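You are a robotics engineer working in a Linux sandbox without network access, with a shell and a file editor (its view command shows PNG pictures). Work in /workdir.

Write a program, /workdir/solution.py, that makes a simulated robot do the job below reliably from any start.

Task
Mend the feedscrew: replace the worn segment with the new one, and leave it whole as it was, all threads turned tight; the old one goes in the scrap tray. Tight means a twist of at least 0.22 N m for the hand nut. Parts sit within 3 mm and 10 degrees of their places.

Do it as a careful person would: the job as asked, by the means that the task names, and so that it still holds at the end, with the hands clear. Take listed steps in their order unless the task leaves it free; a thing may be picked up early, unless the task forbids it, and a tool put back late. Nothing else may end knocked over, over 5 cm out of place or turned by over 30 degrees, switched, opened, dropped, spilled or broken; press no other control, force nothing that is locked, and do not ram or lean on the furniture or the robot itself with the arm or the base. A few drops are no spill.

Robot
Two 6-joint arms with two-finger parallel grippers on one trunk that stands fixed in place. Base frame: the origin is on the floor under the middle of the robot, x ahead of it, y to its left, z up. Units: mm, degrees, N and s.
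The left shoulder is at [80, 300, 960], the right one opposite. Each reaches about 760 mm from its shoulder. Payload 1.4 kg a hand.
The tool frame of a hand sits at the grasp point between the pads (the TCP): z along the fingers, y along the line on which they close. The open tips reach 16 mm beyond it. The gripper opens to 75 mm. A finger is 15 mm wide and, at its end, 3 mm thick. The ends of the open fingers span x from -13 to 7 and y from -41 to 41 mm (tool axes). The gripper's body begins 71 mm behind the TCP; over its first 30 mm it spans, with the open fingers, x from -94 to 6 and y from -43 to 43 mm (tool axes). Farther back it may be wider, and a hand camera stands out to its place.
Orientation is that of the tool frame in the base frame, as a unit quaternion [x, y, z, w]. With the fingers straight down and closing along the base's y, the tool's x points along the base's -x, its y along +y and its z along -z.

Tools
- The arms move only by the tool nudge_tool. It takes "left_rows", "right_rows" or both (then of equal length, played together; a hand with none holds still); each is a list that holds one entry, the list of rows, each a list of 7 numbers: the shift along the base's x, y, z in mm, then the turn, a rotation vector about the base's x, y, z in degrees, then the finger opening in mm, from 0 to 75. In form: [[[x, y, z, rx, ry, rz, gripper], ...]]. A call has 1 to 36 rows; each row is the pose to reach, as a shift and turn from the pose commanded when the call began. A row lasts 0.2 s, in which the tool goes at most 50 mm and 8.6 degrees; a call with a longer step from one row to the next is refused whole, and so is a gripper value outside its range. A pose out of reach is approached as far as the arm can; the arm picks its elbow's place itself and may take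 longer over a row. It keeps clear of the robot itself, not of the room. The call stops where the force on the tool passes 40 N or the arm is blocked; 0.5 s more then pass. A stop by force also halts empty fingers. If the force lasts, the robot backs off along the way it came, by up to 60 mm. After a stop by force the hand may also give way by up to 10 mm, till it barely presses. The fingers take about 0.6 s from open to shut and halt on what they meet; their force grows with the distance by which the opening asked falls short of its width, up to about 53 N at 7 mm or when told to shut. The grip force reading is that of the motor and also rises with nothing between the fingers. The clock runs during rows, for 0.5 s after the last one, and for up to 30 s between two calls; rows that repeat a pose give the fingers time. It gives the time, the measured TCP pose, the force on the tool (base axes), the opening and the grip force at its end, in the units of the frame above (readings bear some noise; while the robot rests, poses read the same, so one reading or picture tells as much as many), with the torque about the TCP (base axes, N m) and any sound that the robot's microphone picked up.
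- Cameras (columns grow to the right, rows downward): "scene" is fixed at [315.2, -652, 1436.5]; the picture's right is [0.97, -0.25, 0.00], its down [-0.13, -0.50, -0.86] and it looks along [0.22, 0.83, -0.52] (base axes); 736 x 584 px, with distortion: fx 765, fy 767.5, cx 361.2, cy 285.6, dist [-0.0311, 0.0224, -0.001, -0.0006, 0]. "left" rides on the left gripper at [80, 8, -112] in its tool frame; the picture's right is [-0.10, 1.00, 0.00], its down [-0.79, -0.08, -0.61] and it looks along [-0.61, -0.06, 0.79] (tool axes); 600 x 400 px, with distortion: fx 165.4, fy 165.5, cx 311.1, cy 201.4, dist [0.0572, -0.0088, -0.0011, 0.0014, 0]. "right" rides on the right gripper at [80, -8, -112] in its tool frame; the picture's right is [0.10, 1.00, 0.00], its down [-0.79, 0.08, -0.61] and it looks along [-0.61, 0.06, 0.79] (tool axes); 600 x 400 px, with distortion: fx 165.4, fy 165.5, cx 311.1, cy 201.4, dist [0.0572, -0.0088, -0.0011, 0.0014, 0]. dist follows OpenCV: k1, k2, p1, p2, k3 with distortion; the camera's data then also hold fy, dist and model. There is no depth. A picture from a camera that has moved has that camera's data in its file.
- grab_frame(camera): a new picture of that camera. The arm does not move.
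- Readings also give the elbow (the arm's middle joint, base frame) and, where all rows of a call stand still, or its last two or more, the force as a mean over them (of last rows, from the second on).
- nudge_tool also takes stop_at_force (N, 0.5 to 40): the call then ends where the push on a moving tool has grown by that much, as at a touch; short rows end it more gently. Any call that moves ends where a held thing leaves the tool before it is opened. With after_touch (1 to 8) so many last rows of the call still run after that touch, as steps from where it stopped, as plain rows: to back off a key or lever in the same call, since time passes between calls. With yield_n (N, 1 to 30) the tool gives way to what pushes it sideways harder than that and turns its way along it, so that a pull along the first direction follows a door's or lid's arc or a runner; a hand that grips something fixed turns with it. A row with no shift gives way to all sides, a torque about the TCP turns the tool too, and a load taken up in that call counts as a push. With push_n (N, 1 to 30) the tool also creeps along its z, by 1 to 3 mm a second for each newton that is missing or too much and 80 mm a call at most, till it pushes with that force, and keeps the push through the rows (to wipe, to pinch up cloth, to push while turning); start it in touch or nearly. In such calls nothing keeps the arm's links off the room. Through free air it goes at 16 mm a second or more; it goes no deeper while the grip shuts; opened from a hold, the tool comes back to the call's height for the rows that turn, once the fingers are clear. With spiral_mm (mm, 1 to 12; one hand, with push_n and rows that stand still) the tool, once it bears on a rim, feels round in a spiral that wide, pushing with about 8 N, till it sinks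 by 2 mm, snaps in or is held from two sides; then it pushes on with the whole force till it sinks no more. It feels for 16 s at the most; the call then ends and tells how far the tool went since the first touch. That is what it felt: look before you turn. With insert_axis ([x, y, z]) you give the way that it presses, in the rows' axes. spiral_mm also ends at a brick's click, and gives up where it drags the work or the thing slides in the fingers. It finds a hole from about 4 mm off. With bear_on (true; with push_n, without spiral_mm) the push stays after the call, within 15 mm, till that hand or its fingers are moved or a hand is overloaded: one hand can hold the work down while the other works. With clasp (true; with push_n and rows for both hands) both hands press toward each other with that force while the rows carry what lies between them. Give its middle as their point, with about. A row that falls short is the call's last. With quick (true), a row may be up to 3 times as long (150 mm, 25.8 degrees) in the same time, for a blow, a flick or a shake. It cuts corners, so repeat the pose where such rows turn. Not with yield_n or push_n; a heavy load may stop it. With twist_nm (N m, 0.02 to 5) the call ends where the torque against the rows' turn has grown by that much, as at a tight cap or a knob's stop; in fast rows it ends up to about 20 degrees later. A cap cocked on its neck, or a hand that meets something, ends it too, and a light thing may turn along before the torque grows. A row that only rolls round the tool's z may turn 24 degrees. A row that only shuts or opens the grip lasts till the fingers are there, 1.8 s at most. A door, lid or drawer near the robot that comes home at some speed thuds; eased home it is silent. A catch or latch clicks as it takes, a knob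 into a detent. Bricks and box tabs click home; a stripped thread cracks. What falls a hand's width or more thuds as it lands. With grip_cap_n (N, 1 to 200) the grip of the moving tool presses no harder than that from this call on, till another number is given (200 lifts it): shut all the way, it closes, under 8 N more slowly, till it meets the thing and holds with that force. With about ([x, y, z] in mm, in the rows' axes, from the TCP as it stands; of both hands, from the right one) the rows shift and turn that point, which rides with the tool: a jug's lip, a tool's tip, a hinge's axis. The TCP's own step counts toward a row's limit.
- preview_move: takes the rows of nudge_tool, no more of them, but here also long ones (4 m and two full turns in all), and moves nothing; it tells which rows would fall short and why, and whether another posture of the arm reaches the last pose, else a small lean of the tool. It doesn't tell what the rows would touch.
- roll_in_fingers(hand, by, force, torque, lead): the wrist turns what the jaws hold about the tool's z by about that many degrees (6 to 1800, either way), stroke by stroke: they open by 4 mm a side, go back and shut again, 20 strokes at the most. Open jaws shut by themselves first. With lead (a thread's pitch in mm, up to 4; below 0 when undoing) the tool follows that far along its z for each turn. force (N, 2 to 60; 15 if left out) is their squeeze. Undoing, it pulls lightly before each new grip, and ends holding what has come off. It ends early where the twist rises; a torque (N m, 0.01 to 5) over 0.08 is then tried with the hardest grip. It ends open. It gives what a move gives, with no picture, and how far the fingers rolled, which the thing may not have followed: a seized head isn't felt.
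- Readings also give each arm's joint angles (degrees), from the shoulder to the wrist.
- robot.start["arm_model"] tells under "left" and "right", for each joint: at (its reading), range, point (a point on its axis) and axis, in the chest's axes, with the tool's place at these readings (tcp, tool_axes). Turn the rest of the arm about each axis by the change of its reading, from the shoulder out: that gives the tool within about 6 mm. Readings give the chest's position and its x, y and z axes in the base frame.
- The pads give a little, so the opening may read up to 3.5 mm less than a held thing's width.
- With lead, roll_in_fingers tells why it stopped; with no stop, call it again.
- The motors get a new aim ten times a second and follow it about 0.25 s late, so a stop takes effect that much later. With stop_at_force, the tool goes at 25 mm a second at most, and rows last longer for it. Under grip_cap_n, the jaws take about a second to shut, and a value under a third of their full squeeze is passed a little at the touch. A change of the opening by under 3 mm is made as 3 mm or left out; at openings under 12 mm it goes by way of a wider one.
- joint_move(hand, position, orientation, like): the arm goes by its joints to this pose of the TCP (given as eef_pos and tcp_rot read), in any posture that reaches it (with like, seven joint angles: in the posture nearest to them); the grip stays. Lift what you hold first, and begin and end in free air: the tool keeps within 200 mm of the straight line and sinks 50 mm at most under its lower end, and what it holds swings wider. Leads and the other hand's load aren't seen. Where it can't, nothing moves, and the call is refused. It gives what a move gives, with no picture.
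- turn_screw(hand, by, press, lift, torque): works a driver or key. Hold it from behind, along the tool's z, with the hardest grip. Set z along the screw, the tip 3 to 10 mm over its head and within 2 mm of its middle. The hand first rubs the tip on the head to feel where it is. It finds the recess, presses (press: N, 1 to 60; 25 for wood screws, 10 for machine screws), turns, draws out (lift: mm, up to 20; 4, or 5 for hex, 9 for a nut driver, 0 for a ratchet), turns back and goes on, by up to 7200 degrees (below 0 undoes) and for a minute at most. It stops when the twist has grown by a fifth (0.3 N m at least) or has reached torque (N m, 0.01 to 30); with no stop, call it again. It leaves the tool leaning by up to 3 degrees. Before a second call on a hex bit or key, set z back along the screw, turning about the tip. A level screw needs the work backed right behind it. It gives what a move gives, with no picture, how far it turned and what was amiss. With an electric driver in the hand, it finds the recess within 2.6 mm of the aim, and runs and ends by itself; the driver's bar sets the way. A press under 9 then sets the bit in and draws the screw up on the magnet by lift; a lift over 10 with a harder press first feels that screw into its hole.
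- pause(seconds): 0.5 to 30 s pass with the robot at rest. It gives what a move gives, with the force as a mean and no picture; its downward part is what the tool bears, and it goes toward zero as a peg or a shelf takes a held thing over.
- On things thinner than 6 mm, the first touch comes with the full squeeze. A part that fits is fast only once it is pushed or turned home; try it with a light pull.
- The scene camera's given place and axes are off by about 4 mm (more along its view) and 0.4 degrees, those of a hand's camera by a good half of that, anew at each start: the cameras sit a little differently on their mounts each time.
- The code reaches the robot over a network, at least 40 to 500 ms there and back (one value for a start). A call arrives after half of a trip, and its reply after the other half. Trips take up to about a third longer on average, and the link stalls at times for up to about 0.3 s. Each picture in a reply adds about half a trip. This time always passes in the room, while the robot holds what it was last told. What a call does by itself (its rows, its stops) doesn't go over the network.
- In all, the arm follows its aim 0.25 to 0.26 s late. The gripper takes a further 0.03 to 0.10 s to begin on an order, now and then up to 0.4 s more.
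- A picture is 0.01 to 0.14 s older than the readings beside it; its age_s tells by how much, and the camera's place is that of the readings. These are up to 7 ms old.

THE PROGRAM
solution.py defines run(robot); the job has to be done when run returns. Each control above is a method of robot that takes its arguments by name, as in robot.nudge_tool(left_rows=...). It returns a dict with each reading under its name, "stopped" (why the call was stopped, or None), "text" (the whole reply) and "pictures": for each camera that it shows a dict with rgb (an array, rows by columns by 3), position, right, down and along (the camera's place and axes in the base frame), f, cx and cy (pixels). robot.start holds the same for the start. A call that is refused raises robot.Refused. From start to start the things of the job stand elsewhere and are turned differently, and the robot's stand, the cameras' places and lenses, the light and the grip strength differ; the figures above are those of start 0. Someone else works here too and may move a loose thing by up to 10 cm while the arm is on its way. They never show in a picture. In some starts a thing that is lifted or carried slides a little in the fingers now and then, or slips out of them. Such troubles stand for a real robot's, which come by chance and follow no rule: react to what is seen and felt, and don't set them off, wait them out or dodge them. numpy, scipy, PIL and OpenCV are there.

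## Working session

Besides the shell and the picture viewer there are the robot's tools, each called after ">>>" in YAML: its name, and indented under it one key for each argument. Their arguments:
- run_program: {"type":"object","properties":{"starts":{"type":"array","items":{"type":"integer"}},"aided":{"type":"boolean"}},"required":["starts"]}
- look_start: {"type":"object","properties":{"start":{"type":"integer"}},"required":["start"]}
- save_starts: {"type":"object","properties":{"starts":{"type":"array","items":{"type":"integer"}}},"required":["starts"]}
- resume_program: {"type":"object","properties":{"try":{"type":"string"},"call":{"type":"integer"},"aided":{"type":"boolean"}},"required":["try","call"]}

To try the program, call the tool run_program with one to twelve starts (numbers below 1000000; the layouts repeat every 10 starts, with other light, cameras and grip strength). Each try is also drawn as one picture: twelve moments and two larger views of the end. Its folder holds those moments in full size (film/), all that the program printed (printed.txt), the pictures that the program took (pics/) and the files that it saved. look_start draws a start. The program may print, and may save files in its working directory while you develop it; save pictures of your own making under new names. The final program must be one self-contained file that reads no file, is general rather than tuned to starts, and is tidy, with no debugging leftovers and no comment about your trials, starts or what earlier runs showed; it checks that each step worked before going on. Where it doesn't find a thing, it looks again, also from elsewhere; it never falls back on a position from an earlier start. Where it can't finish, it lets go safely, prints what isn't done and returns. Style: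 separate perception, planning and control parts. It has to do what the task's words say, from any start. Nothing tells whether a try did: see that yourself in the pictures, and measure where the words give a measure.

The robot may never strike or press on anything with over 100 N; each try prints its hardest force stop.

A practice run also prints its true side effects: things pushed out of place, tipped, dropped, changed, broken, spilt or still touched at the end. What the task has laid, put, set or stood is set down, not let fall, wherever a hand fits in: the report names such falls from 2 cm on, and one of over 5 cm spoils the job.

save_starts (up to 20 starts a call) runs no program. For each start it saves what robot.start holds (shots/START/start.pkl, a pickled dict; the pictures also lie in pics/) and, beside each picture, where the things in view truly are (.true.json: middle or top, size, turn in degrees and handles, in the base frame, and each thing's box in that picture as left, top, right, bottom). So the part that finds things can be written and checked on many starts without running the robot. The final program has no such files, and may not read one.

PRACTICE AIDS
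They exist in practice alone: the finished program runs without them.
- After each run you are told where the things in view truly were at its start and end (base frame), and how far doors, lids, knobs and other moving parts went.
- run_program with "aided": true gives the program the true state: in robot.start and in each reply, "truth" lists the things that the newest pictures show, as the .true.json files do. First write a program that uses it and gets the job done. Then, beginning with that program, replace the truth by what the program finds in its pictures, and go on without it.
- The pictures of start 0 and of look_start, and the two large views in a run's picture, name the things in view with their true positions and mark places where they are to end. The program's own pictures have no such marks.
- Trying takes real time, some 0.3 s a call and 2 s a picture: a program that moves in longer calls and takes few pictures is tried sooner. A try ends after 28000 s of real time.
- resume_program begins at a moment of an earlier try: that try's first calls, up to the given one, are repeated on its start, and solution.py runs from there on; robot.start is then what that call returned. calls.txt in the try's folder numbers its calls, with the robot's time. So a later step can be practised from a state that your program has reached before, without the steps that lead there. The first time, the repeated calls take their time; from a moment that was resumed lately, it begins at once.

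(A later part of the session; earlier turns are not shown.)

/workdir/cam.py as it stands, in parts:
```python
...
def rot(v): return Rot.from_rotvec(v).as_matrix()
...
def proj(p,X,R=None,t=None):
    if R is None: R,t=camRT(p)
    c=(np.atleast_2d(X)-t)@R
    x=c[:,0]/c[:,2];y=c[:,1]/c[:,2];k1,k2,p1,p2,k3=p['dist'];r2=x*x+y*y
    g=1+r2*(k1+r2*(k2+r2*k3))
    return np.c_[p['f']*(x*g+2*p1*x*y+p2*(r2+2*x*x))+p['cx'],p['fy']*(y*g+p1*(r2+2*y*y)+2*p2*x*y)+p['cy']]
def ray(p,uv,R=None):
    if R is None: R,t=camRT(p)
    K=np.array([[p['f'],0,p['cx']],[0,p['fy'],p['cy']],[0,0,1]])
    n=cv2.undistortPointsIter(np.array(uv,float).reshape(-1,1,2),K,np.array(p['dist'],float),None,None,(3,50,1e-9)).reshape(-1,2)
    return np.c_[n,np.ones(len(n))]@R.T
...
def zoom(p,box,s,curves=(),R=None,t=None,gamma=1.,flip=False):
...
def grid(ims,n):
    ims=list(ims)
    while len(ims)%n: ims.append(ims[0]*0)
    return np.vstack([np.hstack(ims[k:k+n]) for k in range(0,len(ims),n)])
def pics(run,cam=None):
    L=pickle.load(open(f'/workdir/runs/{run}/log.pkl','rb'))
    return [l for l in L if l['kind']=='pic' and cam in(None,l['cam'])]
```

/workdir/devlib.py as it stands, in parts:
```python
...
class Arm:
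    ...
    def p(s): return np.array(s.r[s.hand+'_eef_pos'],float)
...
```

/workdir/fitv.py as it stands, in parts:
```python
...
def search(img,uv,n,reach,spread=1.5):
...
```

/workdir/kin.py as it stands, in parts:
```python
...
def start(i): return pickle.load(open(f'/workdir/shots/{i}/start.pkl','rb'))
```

View /workdir/v/a.png

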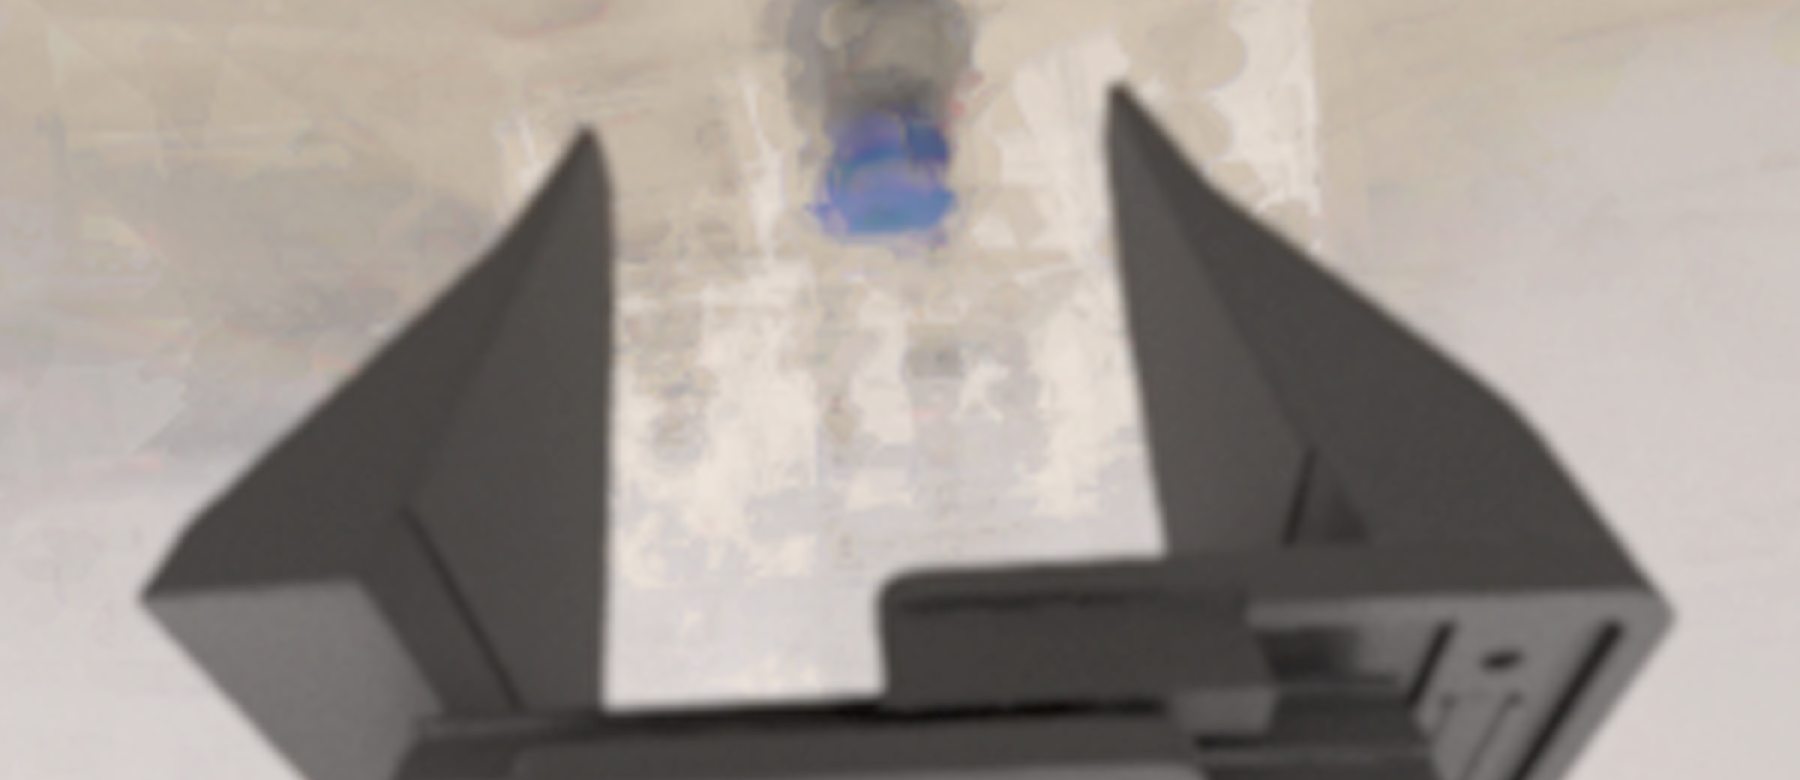

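```bash
cd /workdir && cat > fing2.py <<'E'
from cam import *
from fitv import search
np.set_printoptions(linewidth=220,suppress=True,precision=2)
D,mR,mt=pickle.load(open('fing.pkl','rb'))
p0=D[2]['p']
def px(X,Y): return [170+(X-2.5)/6,160+(Y-2.5)/6]
def tri(a,b):
    d1=ray(p0,[a],mR)[0];d2=ray(p0,[b],mR)[0]*[1,-1,1];t2=mt*[1,-1,1]
    k=np.linalg.lstsq(np.c_[d1,-d2],t2-mt,rcond=None)[0];return mt+k[0]*d1
def ony(a,y):
    d=ray(p0,[a],mR)[0];return mt+d*(y-mt[1])/d[1]
A=tri(px(1120,80),px(588,122));B=tri(px(1215,188),px(497,250));C=tri(px(1505,400),px(190,528))
I0=ony(px(613,220),-37.5)*[1,-1,1];I1=ony(px(606,560),-37.5)*[1,-1,1]
L=np.array([[A+(B-A)*.2,A+(B-A)*.85],[B+(C-B)*.08,B+(C-B)*.9],[I0,I1]]);print(A,B,C,I0,I1)
NP=(4,10,12)
def pts(L):
    X=[];T=[];S=[]
    for sg in(1,-1):
        for k,(a,b) in enumerate(L*[1,sg,1]):
            X.append(np.linspace(a,b,NP[k]));T.append(np.tile(b-a,(NP[k],1))/np.linalg.norm(b-a));S+=[sg*(1 if k<2 else -1)]*NP[k]
    return np.vstack(X),np.vstack(T),np.array(S)
def pose(x): return mR@rot(np.radians(x[3:])),mt+x[:3]
def meas(p,L,x,reach):
    X,T,S=pts(L);R,t=pose(x);uv=proj(p,X,R,t);d=proj(p,X+T,R,t)-uv;n=np.c_[d[:,1],-d[:,0]];n/=np.linalg.norm(n,axis=1)[:,None];n*=(np.sign(n[:,0])*S)[:,None]
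    lum=np.minimum(p['rgb'].astype(np.float32).mean(2),400)
    o,g,ok=search(-lum,uv,n,reach,1.)
    return uv+o[:,None]*n,n,ok&(g>15)
def r1(p,L,x,m): return ((proj(p,pts(L)[0],*pose(x))-m[0])*m[1]).sum(1)*m[2]
sig=np.array([2.8,2.3,3.2,.23,.23,.23])
def fit(p,L,x=np.zeros(6)):
    for reach in(14,8,4,2):
        m=meas(p,L,x,reach)
        f=lambda x:np.r_[(lambda r:np.sign(r)*np.sqrt(np.log1p((r/max(.25,reach/8))**2)))(r1(p,L,x,m)),x/sig]
        x=least_squares(f,x).x
    return x,m
for it in range(2):
    fx=[fit(d['p'],L) for d in D];n=len(D)
    def f(v):
        Lv=v[:18].reshape(3,2,3);xs=v[18:].reshape(n,6)
        r=np.concatenate([r1(d['p'],Lv,x,m) for d,x,(_,m) in zip(D,xs,fx)])
        return np.r_[np.sign(r)*np.sqrt(np.log1p((r/.25)**2)),(xs/sig).ravel(),(Lv-L).ravel()/3,(Lv[2,:,1]-37.5)*10]
    s=least_squares(f,np.r_[L.ravel(),np.ravel([x for x,_ in fx])],max_nfev=12);L=s.x[:18].reshape(3,2,3)
print(L.tolist());xs=s.x[18:].reshape(n,6)
for d,x,(_,m) in list(zip(D,xs,fx))[:14]: print(d['name'],x,m[2].sum(),np.median(abs(r1(d['p'],L,x,m))).round(2))
print(xs.mean(0),xs.std(0),(xs[:,:3]@mR).std(0))
pickle.dump((L,xs),open('fing2.pkl','wb'))
print(np.degrees(Rot.from_matrix(mR).as_rotvec()),mt)
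E
time python fing2.py
```

```text
[-5.09 45.97 39.89] [-1.71 50.41  1.78] [ 21.33  50.43 -59.63] [-7.88 37.5  14.66] [-36.72  37.5  -27.05]
[[[7.712954782058608, 35.87833803265356, 30.559032861506036], [7.469335728100952, 40.80978296130106, 6.494170238963569]], [[7.3722592812701535, 40.51637468481496, -3.0132069977715665], [9.342489397930104, 61.205166017911125, -58.54812674584525]], [[-8.078217463565919, 37.35464085049552, 12.327906166558698], [-34.899141898600256, 37.65288914768898, -25.103998232185464]]]
002_start4 [-0.07 -2.28 -0.15  0.14 -0.1  -0.02] 47 0.09
008_start20 [ 5.04  0.26 -2.32  0.12  0.1   0.22] 47 0.07
008_start21 [-1.17 -0.8  -0.17 -0.01 -0.02  0.07] 47 0.07
008_start22 [ 1.42 -2.91 -0.67  0.12 -0.09  0.06] 47 0.06
008_start23 [ 0.29 -2.29  0.19 -0.11  0.01  0.21] 47 0.07
008_start25 [-3.28 -0.72  5.25 -0.02 -0.04 -0.01] 46 0.05
008_start26 [ 1.22  2.54 -2.4  -0.04  0.11  0.18] 47 0.06
008_start29 [ 1.83 -0.   -2.48 -0.02  0.01  0.08] 47 0.06
0 [0.1  0.56 1.31 0.27 0.1  0.22] 30 0.02
1 [-0.46  0.55  0.85  0.11  0.02  0.02] 30 0.01
2 [-2.78 -1.15  0.14  0.1   0.    0.01] 36 0.06
3 [ 0.78 -2.53  4.    0.29 -0.    0.18] 46 0.09
4 [ 0.08 -2.42 -0.47  0.1  -0.05  0.03] 29 0.02
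5 [ 1.04  0.81 -1.24 -0.03  0.05  0.14] 48 0.06
[-0.12 -0.51  0.06  0.01  0.02  0.11] [1.84 1.57 2.11 0.12 0.06 0.09] [1.57 1.19 2.53]
[-28.46 -31.34  91.75] [  79.64    8.16 -111.51]
real	1m11.528s
user	0m46.928s
sys	0m0.297s
```

```bash
cd /workdir
cat > t1.py <<'E'
from cam import *
P=pics('005_start4','left')+pics('006_start4','left')
print([p['tag'] for p in P])
ims=[cv2.putText(zoom(p['pic'],(245,120,385,260),2,flip=True,gamma=.7),p['tag'],(5,20),0,.6,(0,0,255),2) for p in P]
cv2.imwrite('v/a.png',grid(ims,6))
E
python t1.py
```

```text
['hand nut at', 'hand nut lifted', 'hand nut down', 'hand nut parked', 'end collar at', 'end collar lifted', 'end collar down', 'end collar parked', 'segment at', 'segment lifted', 'segment down', 'segment parked', 'segment at', 'segment lifted', 'segment down', 'segment parked', 'shaft', 'shaft', 'worn at', 'worn lifted']
```

View /workdir/v/a.png

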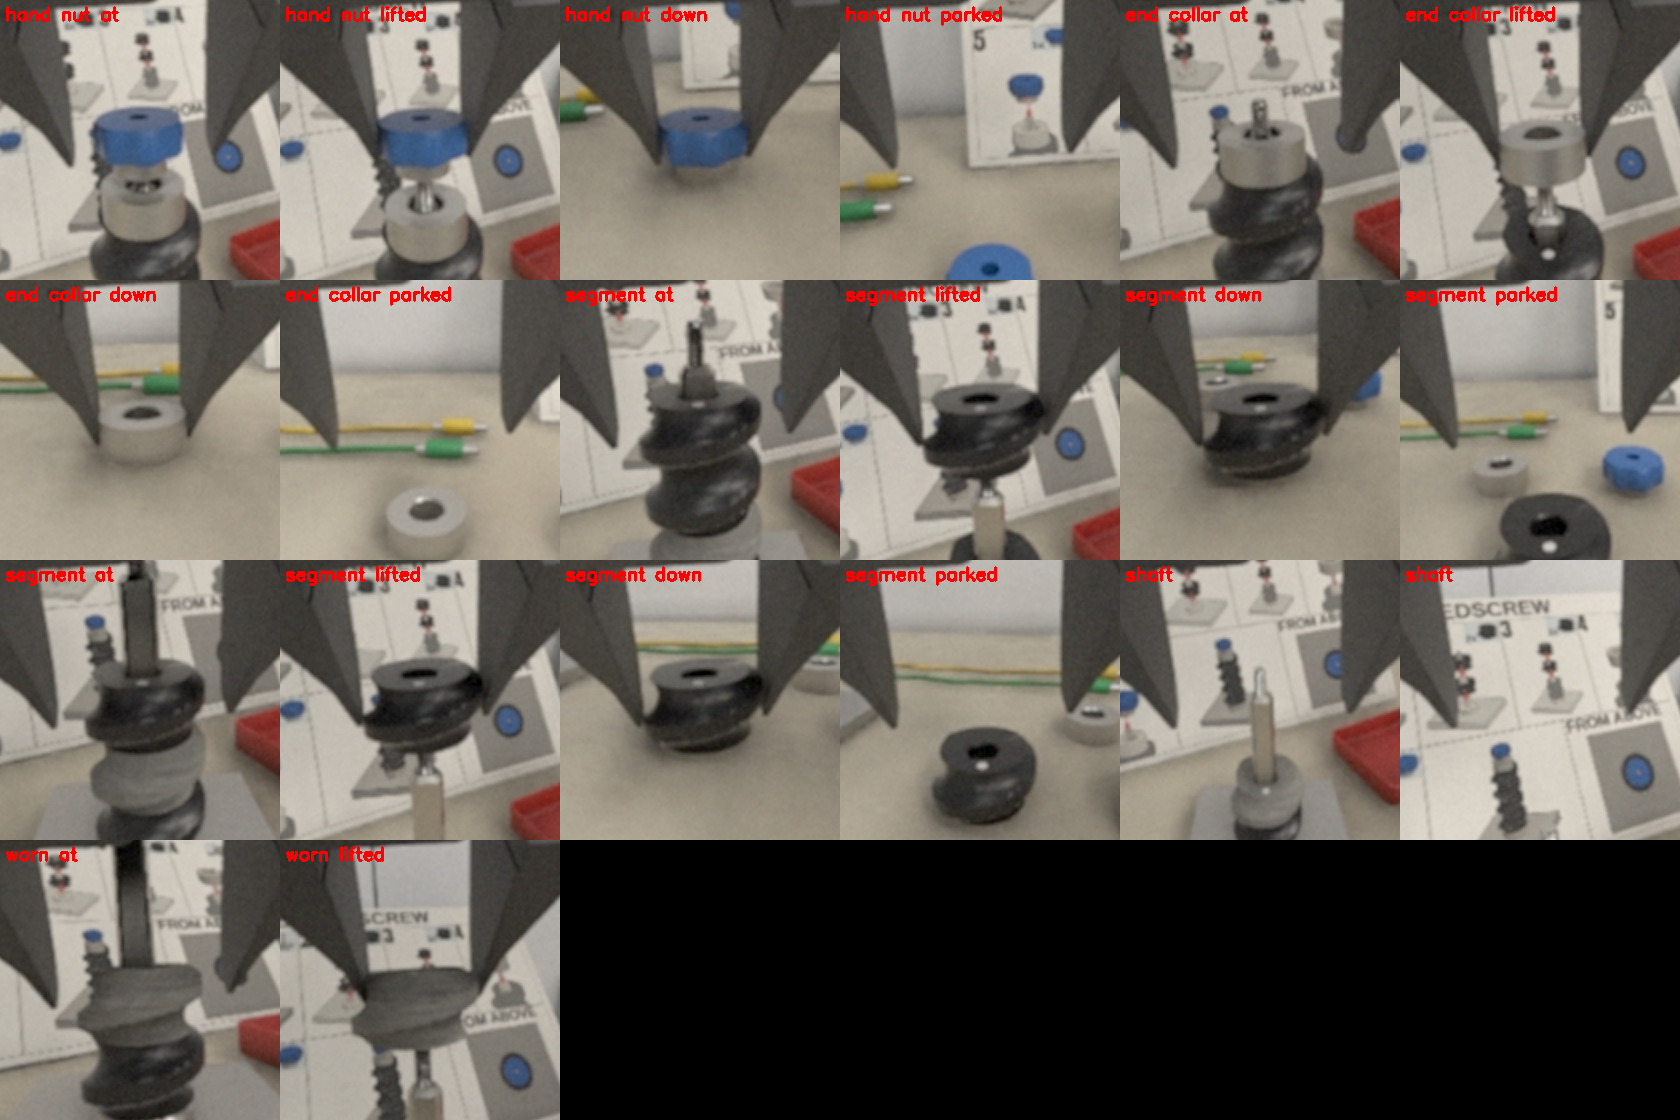

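```bash
mkdir -p /workdir/src && cd /workdir && cat > src/a_base.py <<'E'
"""Replace the worn segment of a feedscrew that stands on its mandrel.

The left arm does the job with its fingers tilted outward. It first calibrates itself on
the mandrel, then unscrews the hand nut, lays the parts above the worn segment on the
table, puts the worn one in the scrap tray, stacks everything again and tightens the nut.

Units are mm, degrees, N and s. A pose is a 4 x 4 matrix in the base frame. A part's own
frame sits in the middle of its underside, with x toward its white dot.
"""
import itertools
from dataclasses import dataclass

import cv2
import numpy as np
from scipy.ndimage import gaussian_filter1d, map_coordinates
from scipy.spatial.transform import Rotation

# ======================================================================================
# Dimensions and geometry
# ======================================================================================

TABLE = 740.0                 # height of the bench
PLATE_HALF, PLATE_TOP = 65.0, 16.0
STACK_FOOT, STUD_TOP = 28.0, 172.0      # over the mandrel's underside
SEGMENTS, SEGMENT_HEIGHT = 4, 28.3
COLLAR_HEIGHT = 16.0
COLLAR_SEAT = STACK_FOOT + SEGMENTS * SEGMENT_HEIGHT
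NUT_SEAT = COLLAR_SEAT + COLLAR_HEIGHT
NUT_TRAVEL, NUT_PITCH = 8.0, 1.25       # the thread, from tight to loose
DOT_RADIUS = 14.0
TRAY_HALF, TRAY_FLOOR, TRAY_RIM = (60.0, 50.0), 4.0, 28.0
OPEN = 75.0
UP = np.array([0.0, 0.0, 1.0])


class Trouble(Exception):
    """A step could not be done."""


def turn(vector):
    """Rotation matrix of a rotation vector in degrees."""
    return cv2.Rodrigues(np.radians(np.asarray(vector, float)))[0]


def turn_vector(matrix):
    return np.degrees(Rotation.from_matrix(matrix[:3, :3]).as_rotvec())


def frame(position=(0, 0, 0), rotation=None):
    pose = np.eye(4)
    pose[:3, 3] = position
    if rotation is not None:
        pose[:3, :3] = rotation
    return pose


def upright(x, y, z, yaw=0.0):
    return frame((x, y, z), turn((0, 0, yaw)))


def nudge(six):
    """Pose of a shift (first three numbers) and a turn (last three)."""
    return frame(six[:3], turn(six[3:]))


def inverse(pose):
    return frame(-pose[:3, :3].T @ pose[:3, 3], pose[:3, :3].T)


def carry(pose, points):
    return np.asarray(points, float) @ pose[:3, :3].T + pose[:3, 3]


def raised(pose, height):
    return frame(height * UP) @ pose


def between(first, second, share):
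    swing = turn_vector(second[:3, :3] @ first[:3, :3].T)
    return frame(first[:3, 3] + share * (second[:3, 3] - first[:3, 3]),
                 turn(share * swing) @ first[:3, :3])


def unit(vectors):
    return vectors / np.maximum(np.linalg.norm(vectors, axis=-1, keepdims=True), 1e-9)


def heading(azimuth):
    return np.array([np.cos(np.radians(azimuth)), np.sin(np.radians(azimuth)), 0.0])


def bearing(vector):
    return np.degrees(np.arctan2(vector[1], vector[0]))


def wrap(angle):
    return (angle + 180.0) % 360.0 - 180.0


def yaw_of(pose):
    return bearing(pose[:3, 0])


def lean_of(pose):
    return np.degrees(np.arccos(np.clip(pose[2, 2], -1, 1)))


def apart(first, second):
    """Distance of two poses along the table."""
    return np.linalg.norm(first[:2, 3] - second[:2, 3])


def hand_pose(position, azimuth, tilt):
    """Tool pose with the fingers tilted from straight down toward an azimuth."""
    return frame(position, turn((0, 0, azimuth)) @ turn((0, -tilt, 0)) @ np.diag([-1.0, 1, -1]))


def azimuth_of(tool):
    return bearing(tool[:3, 1]) - 90.0


def solve(residuals, spread, guess=None, noise=1.0, outlier=np.inf, steps=4):
    """Robust least squares with a zero-mean prior; gives the optimum and its information."""
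    spread = np.asarray(spread, float)
    x = np.zeros(len(spread)) if guess is None else np.array(guess, float)
    for _ in range(steps):
        r = residuals(x)
        slope = np.array([residuals(x + step) - r for step in 0.01 * np.eye(len(x))]).T / 0.01
        weight = 1 / (1 + (r / outlier) ** 2) / noise ** 2
        information = slope.T @ (weight[:, None] * slope) + np.diag(spread ** -2.0)
        x -= np.linalg.solve(information, slope.T @ (weight * r) + x / spread ** 2)
    return x, information


class Kinematics:
    """The arm as its motors read it."""

    JOINTS = [0, 1, 3, 4, 5, 6]
    LEAST_ELBOW = 12.0

    def __init__(self, start, hand):
        model = start["arm_model"][hand]
        chest = frame(start["chest position"], np.array(start["chest axes"]).T)
        self.home = np.array(model["at"])[self.JOINTS]
        self.limits = np.array(model["range"], float)[self.JOINTS]
        self.limits[2, 0] = max(self.limits[2, 0], self.LEAST_ELBOW)
        self.points = carry(chest, np.array(model["point"])[self.JOINTS])
        self.axes = unit(np.array(model["axis"])[self.JOINTS] @ chest[:3, :3].T)
        tool_axes = chest[:3, :3] @ np.array(model["tool_axes"]).T
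        self.tool = frame(carry(chest, model["tcp"]), Rotation.from_matrix(tool_axes).as_matrix())

    def chain(self, joints):
        """Tool pose, and a point on each joint's axis with its direction."""
        rotation, shift, points, axes = np.eye(3), np.zeros(3), [], []
        for point, axis, angle in zip(self.points, self.axes, joints - self.home):
            points.append(rotation @ point + shift)
            axes.append(rotation @ axis)
            rotation = rotation @ turn(axis * angle)
            shift = points[-1] - rotation @ point
        return frame(shift, rotation) @ self.tool, np.array(points), np.array(axes)

    def pose(self, joints):
        return self.chain(joints)[0]

    def joints(self, goal, seed):
        """Joint angles for a tool pose, regardless of their limits; None if out of reach."""
        joints = np.array(seed, float)
        for _ in range(30):
            tool, points, axes = self.chain(joints)
            swing = cv2.Rodrigues(goal[:3, :3] @ tool[:3, :3].T)[0].ravel()
            error = np.r_[goal[:3, 3] - tool[:3, 3], 200 * swing]
            if error @ error < 1e-3:
                return joints
            slope = np.vstack([np.cross(axes, tool[:3, 3] - points).T, 200 * axes.T])
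            step = np.degrees(np.linalg.solve(slope.T @ slope + 9 * np.eye(6), slope.T @ error))
            joints += step * min(1.0, 25 / np.abs(step).max())
            joints[2] = max(joints[2], 0.5 * self.LEAST_ELBOW)
        return None

    def room(self, joints):
        """How far the joints are from their nearest limit."""
        return min((joints - self.limits[:, 0]).min(), (self.limits[:, 1] - joints).min())

    def read(self, reply, hand):
        """Joint angles of a reply, refined by its finer reading of the tool pose."""
        rough = np.array(reply[hand + "_joint angles"])[self.JOINTS]
        rotation = Rotation.from_quat(reply[hand + "_tcp_rot"]).as_matrix()
        fine = self.joints(frame(reply[hand + "_eef_pos"], rotation), rough)
        return rough if fine is None else fine


class HandModel:
    """Where the tool and its camera truly are, given the joint readings."""

    MOUNT = frame((79.6, 8.2, -111.5), turn((-28.46, -31.34, 91.75)))
    SAG_ARMS = np.array([np.inf, 400, 400, 100, 100, np.inf])
    USUAL_SAG = np.array([0, 0.4, 0.7, 0.5, 0.4, 0])

    def __init__(self, kinematics):
        self.kinematics = kinematics
        self.offsets, self.sag = np.zeros(6), np.zeros(6)
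        self.shift = np.zeros(3)
        self.mount = self.MOUNT

    def bend(self, joints):
        """True joint angles less their readings: an offset and a sag under the hand's weight."""
        tool, points, axes = self.kinematics.chain(joints)
        moments = (np.cross(carry(tool, (0, 0, -150)) - points, -UP) * axes).sum(1)
        return self.offsets + self.sag * moments / self.SAG_ARMS

    def tool(self, joints):
        return frame(self.shift) @ self.kinematics.pose(joints + self.bend(joints))

    def camera(self, joints):
        return self.tool(joints) @ self.mount

    def joints(self, tool, seed):
        """The readings at which the tool truly has this pose; None if out of reach."""
        true = self.kinematics.joints(frame(-self.shift) @ tool, seed)
        return None if true is None else true - self.bend(true - self.offsets)
E
cat > src/b_view.py <<'E'


# ======================================================================================
# Perception: pictures, shapes and edge fitting
# ======================================================================================

class View:
    """A picture of the hand camera, with the readings at which it was taken."""

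    def __init__(self, picture, joints, opening):
        self.joints, self.opening = joints, opening
        self.focal = np.array([picture["f"], picture.get("fy", picture["f"])], float)
        self.centre = np.array([picture["cx"], picture["cy"]], float)
        self.distortion = np.array(picture.get("dist", [0] * 5), float)
        red, green, blue = cv2.split(cv2.GaussianBlur(picture["rgb"].astype(np.float32), (0, 0), 0.7))
        self.size = np.array(red.shape[::-1])
        self.light = (red + green + blue) / 3
        self.blue = blue - (red + green) / 2
        self.cool = np.log((blue + 8) / ((red + green) / 2 + 8))
        self.red = np.log((red + 8) / ((green + blue) / 2 + 8))

    def project(self, points):
        """Pixels of points in the camera's frame."""
        depth = np.maximum(points[..., 2], 1.0)
        x, y = np.clip(points[..., 0] / depth, -2, 2), np.clip(points[..., 1] / depth, -2, 2)
        k1, k2, p1, p2, k3 = self.distortion
        r2 = x * x + y * y
        near = np.minimum(r2, 5.0)
        gain = 1 + near * (k1 + near * (k2 + near * k3))
        flat = np.stack([x * gain + 2 * p1 * x * y + p2 * (r2 + 2 * x * x),
                         y * gain + p1 * (r2 + 2 * y * y) + 2 * p2 * x * y], -1)
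        return flat * self.focal + self.centre

    def rays(self, pixels):
        """Directions of pixels in the camera's frame, of unit depth."""
        flat = ((np.asarray(pixels, float) - self.centre) / self.focal).reshape(-1, 1, 2)
        flat = cv2.undistortPointsIter(flat, np.eye(3), self.distortion, None, None, (3, 40, 1e-8))
        return np.c_[flat.reshape(-1, 2), np.ones(len(flat))]

    def on_level(self, camera, pixels, height):
        """Where the rays of pixels meet a level plane; far away if they do not."""
        rays = self.rays(pixels) @ camera[:3, :3].T
        return camera[:3, 3] + rays * ((height - camera[2, 3]) / np.minimum(rays[:, 2], -1e-3))[:, None]

    def shows(self, pixels, border=3):
        return ((pixels >= border) & (pixels < self.size - border - 1)).all(-1)


def sample(image, pixels):
    return map_coordinates(image, [pixels[..., 1], pixels[..., 0]], order=1, mode="nearest")


def blobs(mask):
    """Middle and area of each connected part of a mask."""
    _, _, stats, middles = cv2.connectedComponentsWithStats(mask.astype(np.uint8))
    return list(zip(middles[1:], stats[1:, cv2.CC_STAT_AREA]))


@dataclass
class Edges:
    """Points of a model, the pixels at which their edges were seen, and the normals there."""

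    points: np.ndarray
    pixels: np.ndarray
    normals: np.ndarray

    def __add__(self, other):
        return Edges(*(np.vstack(pair) for pair in zip(vars(self).values(), vars(other).values())))

    def __len__(self):
        return len(self.points)

    def only(self, keep):
        return Edges(self.points[keep], self.pixels[keep], self.normals[keep])

    def misfit(self, view, pose):
        """Distances in pixels, with the model at a pose in the camera's frame."""
        return ((view.project(carry(pose, self.points)) - self.pixels) * self.normals).sum(1)

    def agreeing(self, view, pose, within=0.7):
        return int((np.abs(self.misfit(view, pose)) < within).sum())

    def snapped(self, view, image, reach, least, most=np.inf, either=False):
        """Move each pixel along its normal to the steepest fall of the image."""
        kept = self.only(view.shows(self.pixels))
        steps = np.arange(-reach - 3, reach + 3.01, 0.5)
        line = kept.pixels[:, None] + steps[:, None] * kept.normals[:, None]
        side = (kept.normals[:, ::-1] * [-1, 1])[:, None]
        profile = sum(sample(image, line + k * side) for k in (-1, 0, 1)) / 3
        fall = -2 * gaussian_filter1d(profile, 1.6, axis=1, order=1)
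        fall = np.abs(fall) if either else fall
        best = fall[:, 6:-6].argmax(1) + 6
        before, peak, after = (fall[np.arange(len(best)), best + k] for k in (-1, 0, 1))
        fraction = 0.5 * (before - after) / np.minimum(before - 2 * peak + after, -1e-9)
        offset = steps[best] + 0.5 * np.clip(fraction, -1, 1)
        found = Edges(kept.points, kept.pixels + offset[:, None] * kept.normals, kept.normals)
        return found.only((peak >= np.maximum(before, after)) & (peak > least) & (peak < most))


def line_edges(view, pose, points, along, outward):
    """Expected edges of model lines, given their direction and their outer side."""
    pixels = view.project(carry(pose, points))
    normals = unit(view.project(carry(pose, points + along)) - pixels)[:, ::-1] * [-1, 1]
    outer = view.project(carry(pose, points + outward)) - pixels
    return Edges(points, pixels, normals * np.sign((outer * normals).sum(1))[:, None])


def ring_edges(view, pose, radius, height, count):
    """Expected edges of a level circle round the model's axis."""
    outward = np.array([heading(a) for a in np.arange(count) * 360.0 / count])
    return line_edges(view, pose, radius * outward + height * UP, 0.1 * np.cross(UP, outward), outward)


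def slices(radius_at, bottom, top, levels):
    """A solid as level slices, from its radius at an angle and a height."""
    angle, height = np.meshgrid(np.linspace(0, 2 * np.pi, 72, endpoint=False),
                                np.linspace(bottom, top, levels))
    radius = radius_at(angle, height)
    return np.stack([radius * np.cos(angle), radius * np.sin(angle), height], -1)


def outline(view, pose, solid, count):
    """Expected edges along the silhouette of a sliced solid."""
    zoom = 8
    in_camera = carry(pose, solid)
    pixels = view.project(in_camera)
    corner = pixels.min((0, 1)) - 2
    zoom = min(zoom, 900 / np.ptp(pixels, axis=(0, 1)).max())
    drawn = np.round((pixels - corner) * zoom).astype(np.int32)
    canvas = np.zeros(drawn.max((0, 1))[::-1] + 4, np.uint8)
    for lower, upper in zip(drawn, drawn[1:]):
        cv2.fillConvexPoly(canvas, cv2.convexHull(np.vstack([lower, upper])), 1)
    contour = max(cv2.findContours(canvas, cv2.RETR_EXTERNAL, cv2.CHAIN_APPROX_NONE)[0], key=len)[:, 0]
    smooth = gaussian_filter1d(contour.astype(float), 3, axis=0, mode="wrap") / zoom + corner
    along = gaussian_filter1d(contour.astype(float), 8, axis=0, order=1, mode="wrap")
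    picked = np.linspace(0, len(contour), count, endpoint=False).astype(int)
    edge, normals = smooth[picked], unit(along[picked])[:, ::-1] * [-1, 1]
    nearest = np.linalg.norm(pixels.reshape(-1, 2) - edge[:, None], axis=2).argmin(1)
    depth = in_camera.reshape(-1, 3)[nearest, 2]
    return Edges(carry(inverse(pose), view.rays(edge) * depth[:, None]), edge, normals)


def track(view, pose_at, spread, find_edges, reaches, guess=None, noise=0.5):
    """Fit a model to its edges, searched ever closer; gives parameters, information and edges."""
    x = np.zeros(len(spread)) if guess is None else guess
    for reach in reaches:
        edges = find_edges(view, pose_at(x), reach)
        x, information = solve(lambda x: edges.misfit(view, pose_at(x)), spread, x,
                               noise * max(1, reach / 3), max(0.4, reach / 4), steps=3)
    return x, information, edges
E
cat > t2.py <<'E'
import pickle
exec(open('src/a_base.py').read()+open('src/b_view.py').read())
from cam import pics,zoom,grid
np.set_printoptions(linewidth=220,suppress=True,precision=2)
F=pickle.load(open('fits.pkl','rb'))
def solid(c,top=113.2,n=80):
    f=lambda a,h:c[0]+sum(c[k]*np.cos(k*(a-2*np.pi*(h-14.15)/28.3+np.radians(c[5]))) for k in range(1,5))
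    return slices(f,0,top,n),f
data=[]
for run in ['008_start21','008_start22','008_start23','008_start26','008_start29']:
    P={e['r']['time_s']:e for e in pics(run,'left')}
    for f in F[run]:
        if f['tag'].split('_')[-1] in('870','930','900') and len(f['X'])-f['n1']>30:
            v=View(P[f['r']['time_s']]['pic'],None,75)
            data.append((v,inverse(frame(f['t'],f['R']))@upright(0,0,768,-90),P[f['r']['time_s']]['pic']))
print(len(data))
c=np.array([23.35,3.65,0,0,0,0.])
for it in range(4):
    S,fn=solid(c);E=[]
    for v,T,p in data:
        e=outline(v,T,S,150);z=e.points[:,2];e=e.only((z>58)&(z<108)|(z>5)&(z<22))
        e=e.snapped(v,-v.light,3 if it<2 else 2,12)
        a=np.arctan2(e.points[:,1],e.points[:,0]);E.append((e,a,fn(a,e.points[:,2])))
    def res(x):
        fn2=solid(c+x,n=2)[1];out=[]
        for (v,T,p),(e,a,r0) in zip(data,E):
            P=e.points.copy();P[:,:2]*=(fn2(a,P[:,2])/r0)[:,None];out.append(Edges(P,e.pixels,e.normals).misfit(v,T))
        return np.concatenate(out)
    x,_=solve(res,[3,3,1,1,1,30],noise=.5,outlier=.6);c=c+x;print(c,np.median(abs(res(x))),len(res(x)))
ims=[]
for v,T,p in data[::4][:6]:
    e=outline(v,T,solid(c)[0],300);m=e.pixels.mean(0).astype(int)
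    ims.append(zoom(p,(m[0]-35,m[1]-60,m[0]+35,m[1]+60),4,[e.pixels],flip=True,gamma=.6))
cv2.imwrite('v/a.png',grid(ims,6))
E
python t2.py
```

```text
25
[22.31  4.49  0.4  -0.39 -0.17 -9.18] 0.43250830664446294 1619
[ 22.1    4.39   0.78  -0.38  -0.44 -11.51] 0.23352051331416082 1729
[ 22.     4.35   0.92  -0.28  -0.58 -11.87] 0.20076429816391414 1731
[ 21.98   4.34   0.93  -0.27  -0.59 -11.99] 0.20062108349638216 1740
```

View /workdir/v/a.png

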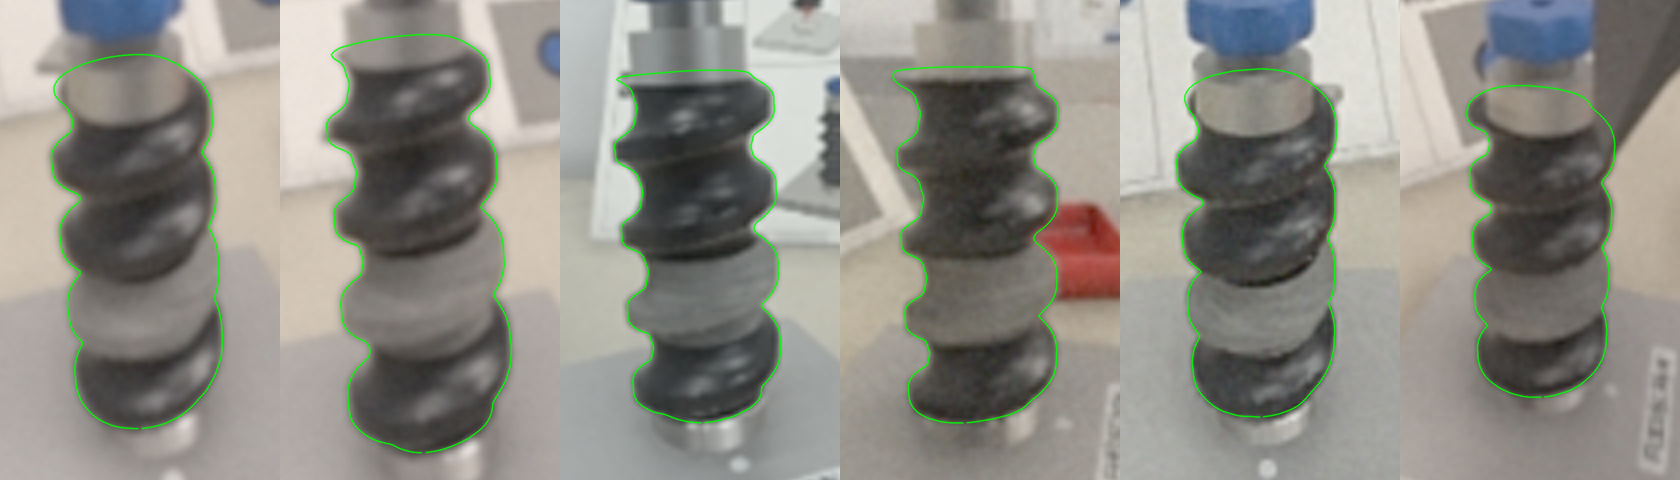

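```bash
cd /workdir && cat > t1.py <<'E'
import pickle
exec(open('src/a_base.py').read()+open('src/b_view.py').read())
from cam import pics,zoom,grid
F=pickle.load(open('fits.pkl','rb'))
ims=[]
def rect(p,v,T,z,h,s):
    g=np.arange(-h,h,1/s);X,Y=np.meshgrid(g,-g);uv=v.project(carry(T,np.stack([X,Y,X*0+z],-1))).astype(np.float32)
    im=cv2.remap(p['rgb'][:,:,::-1],uv[...,0],uv[...,1],cv2.INTER_CUBIC);return np.ascontiguousarray(im)
for run in ['008_start22','008_start26']:
    P={e['r']['time_s']:e for e in pics(run,'left')}
    for f in F[run]:
        p=P[f['r']['time_s']]['pic'];v=View(p,None,75);T=inverse(frame(f['t'],f['R']))@upright(0,0,740,-90)
        if f['tag']=='0_22_80_960': ims.append(rect(p,v,T,16,75,3))
        if f['tag']=='0_30_10_965': ims.append(rect(p,v,T,180.1,25,9))
P=pics('005_start4','left')
for i,b in ((3,(275,75,350,150)),(7,(265,100,340,175)),(2,(275,155,350,230)),(6,(275,155,350,230))):
    ims.append(zoom(P[i]['pic'],b,6,flip=True))
cv2.imwrite('v/a.png',grid(ims,4))
E
python t1.py
```

```text
(no output)
```

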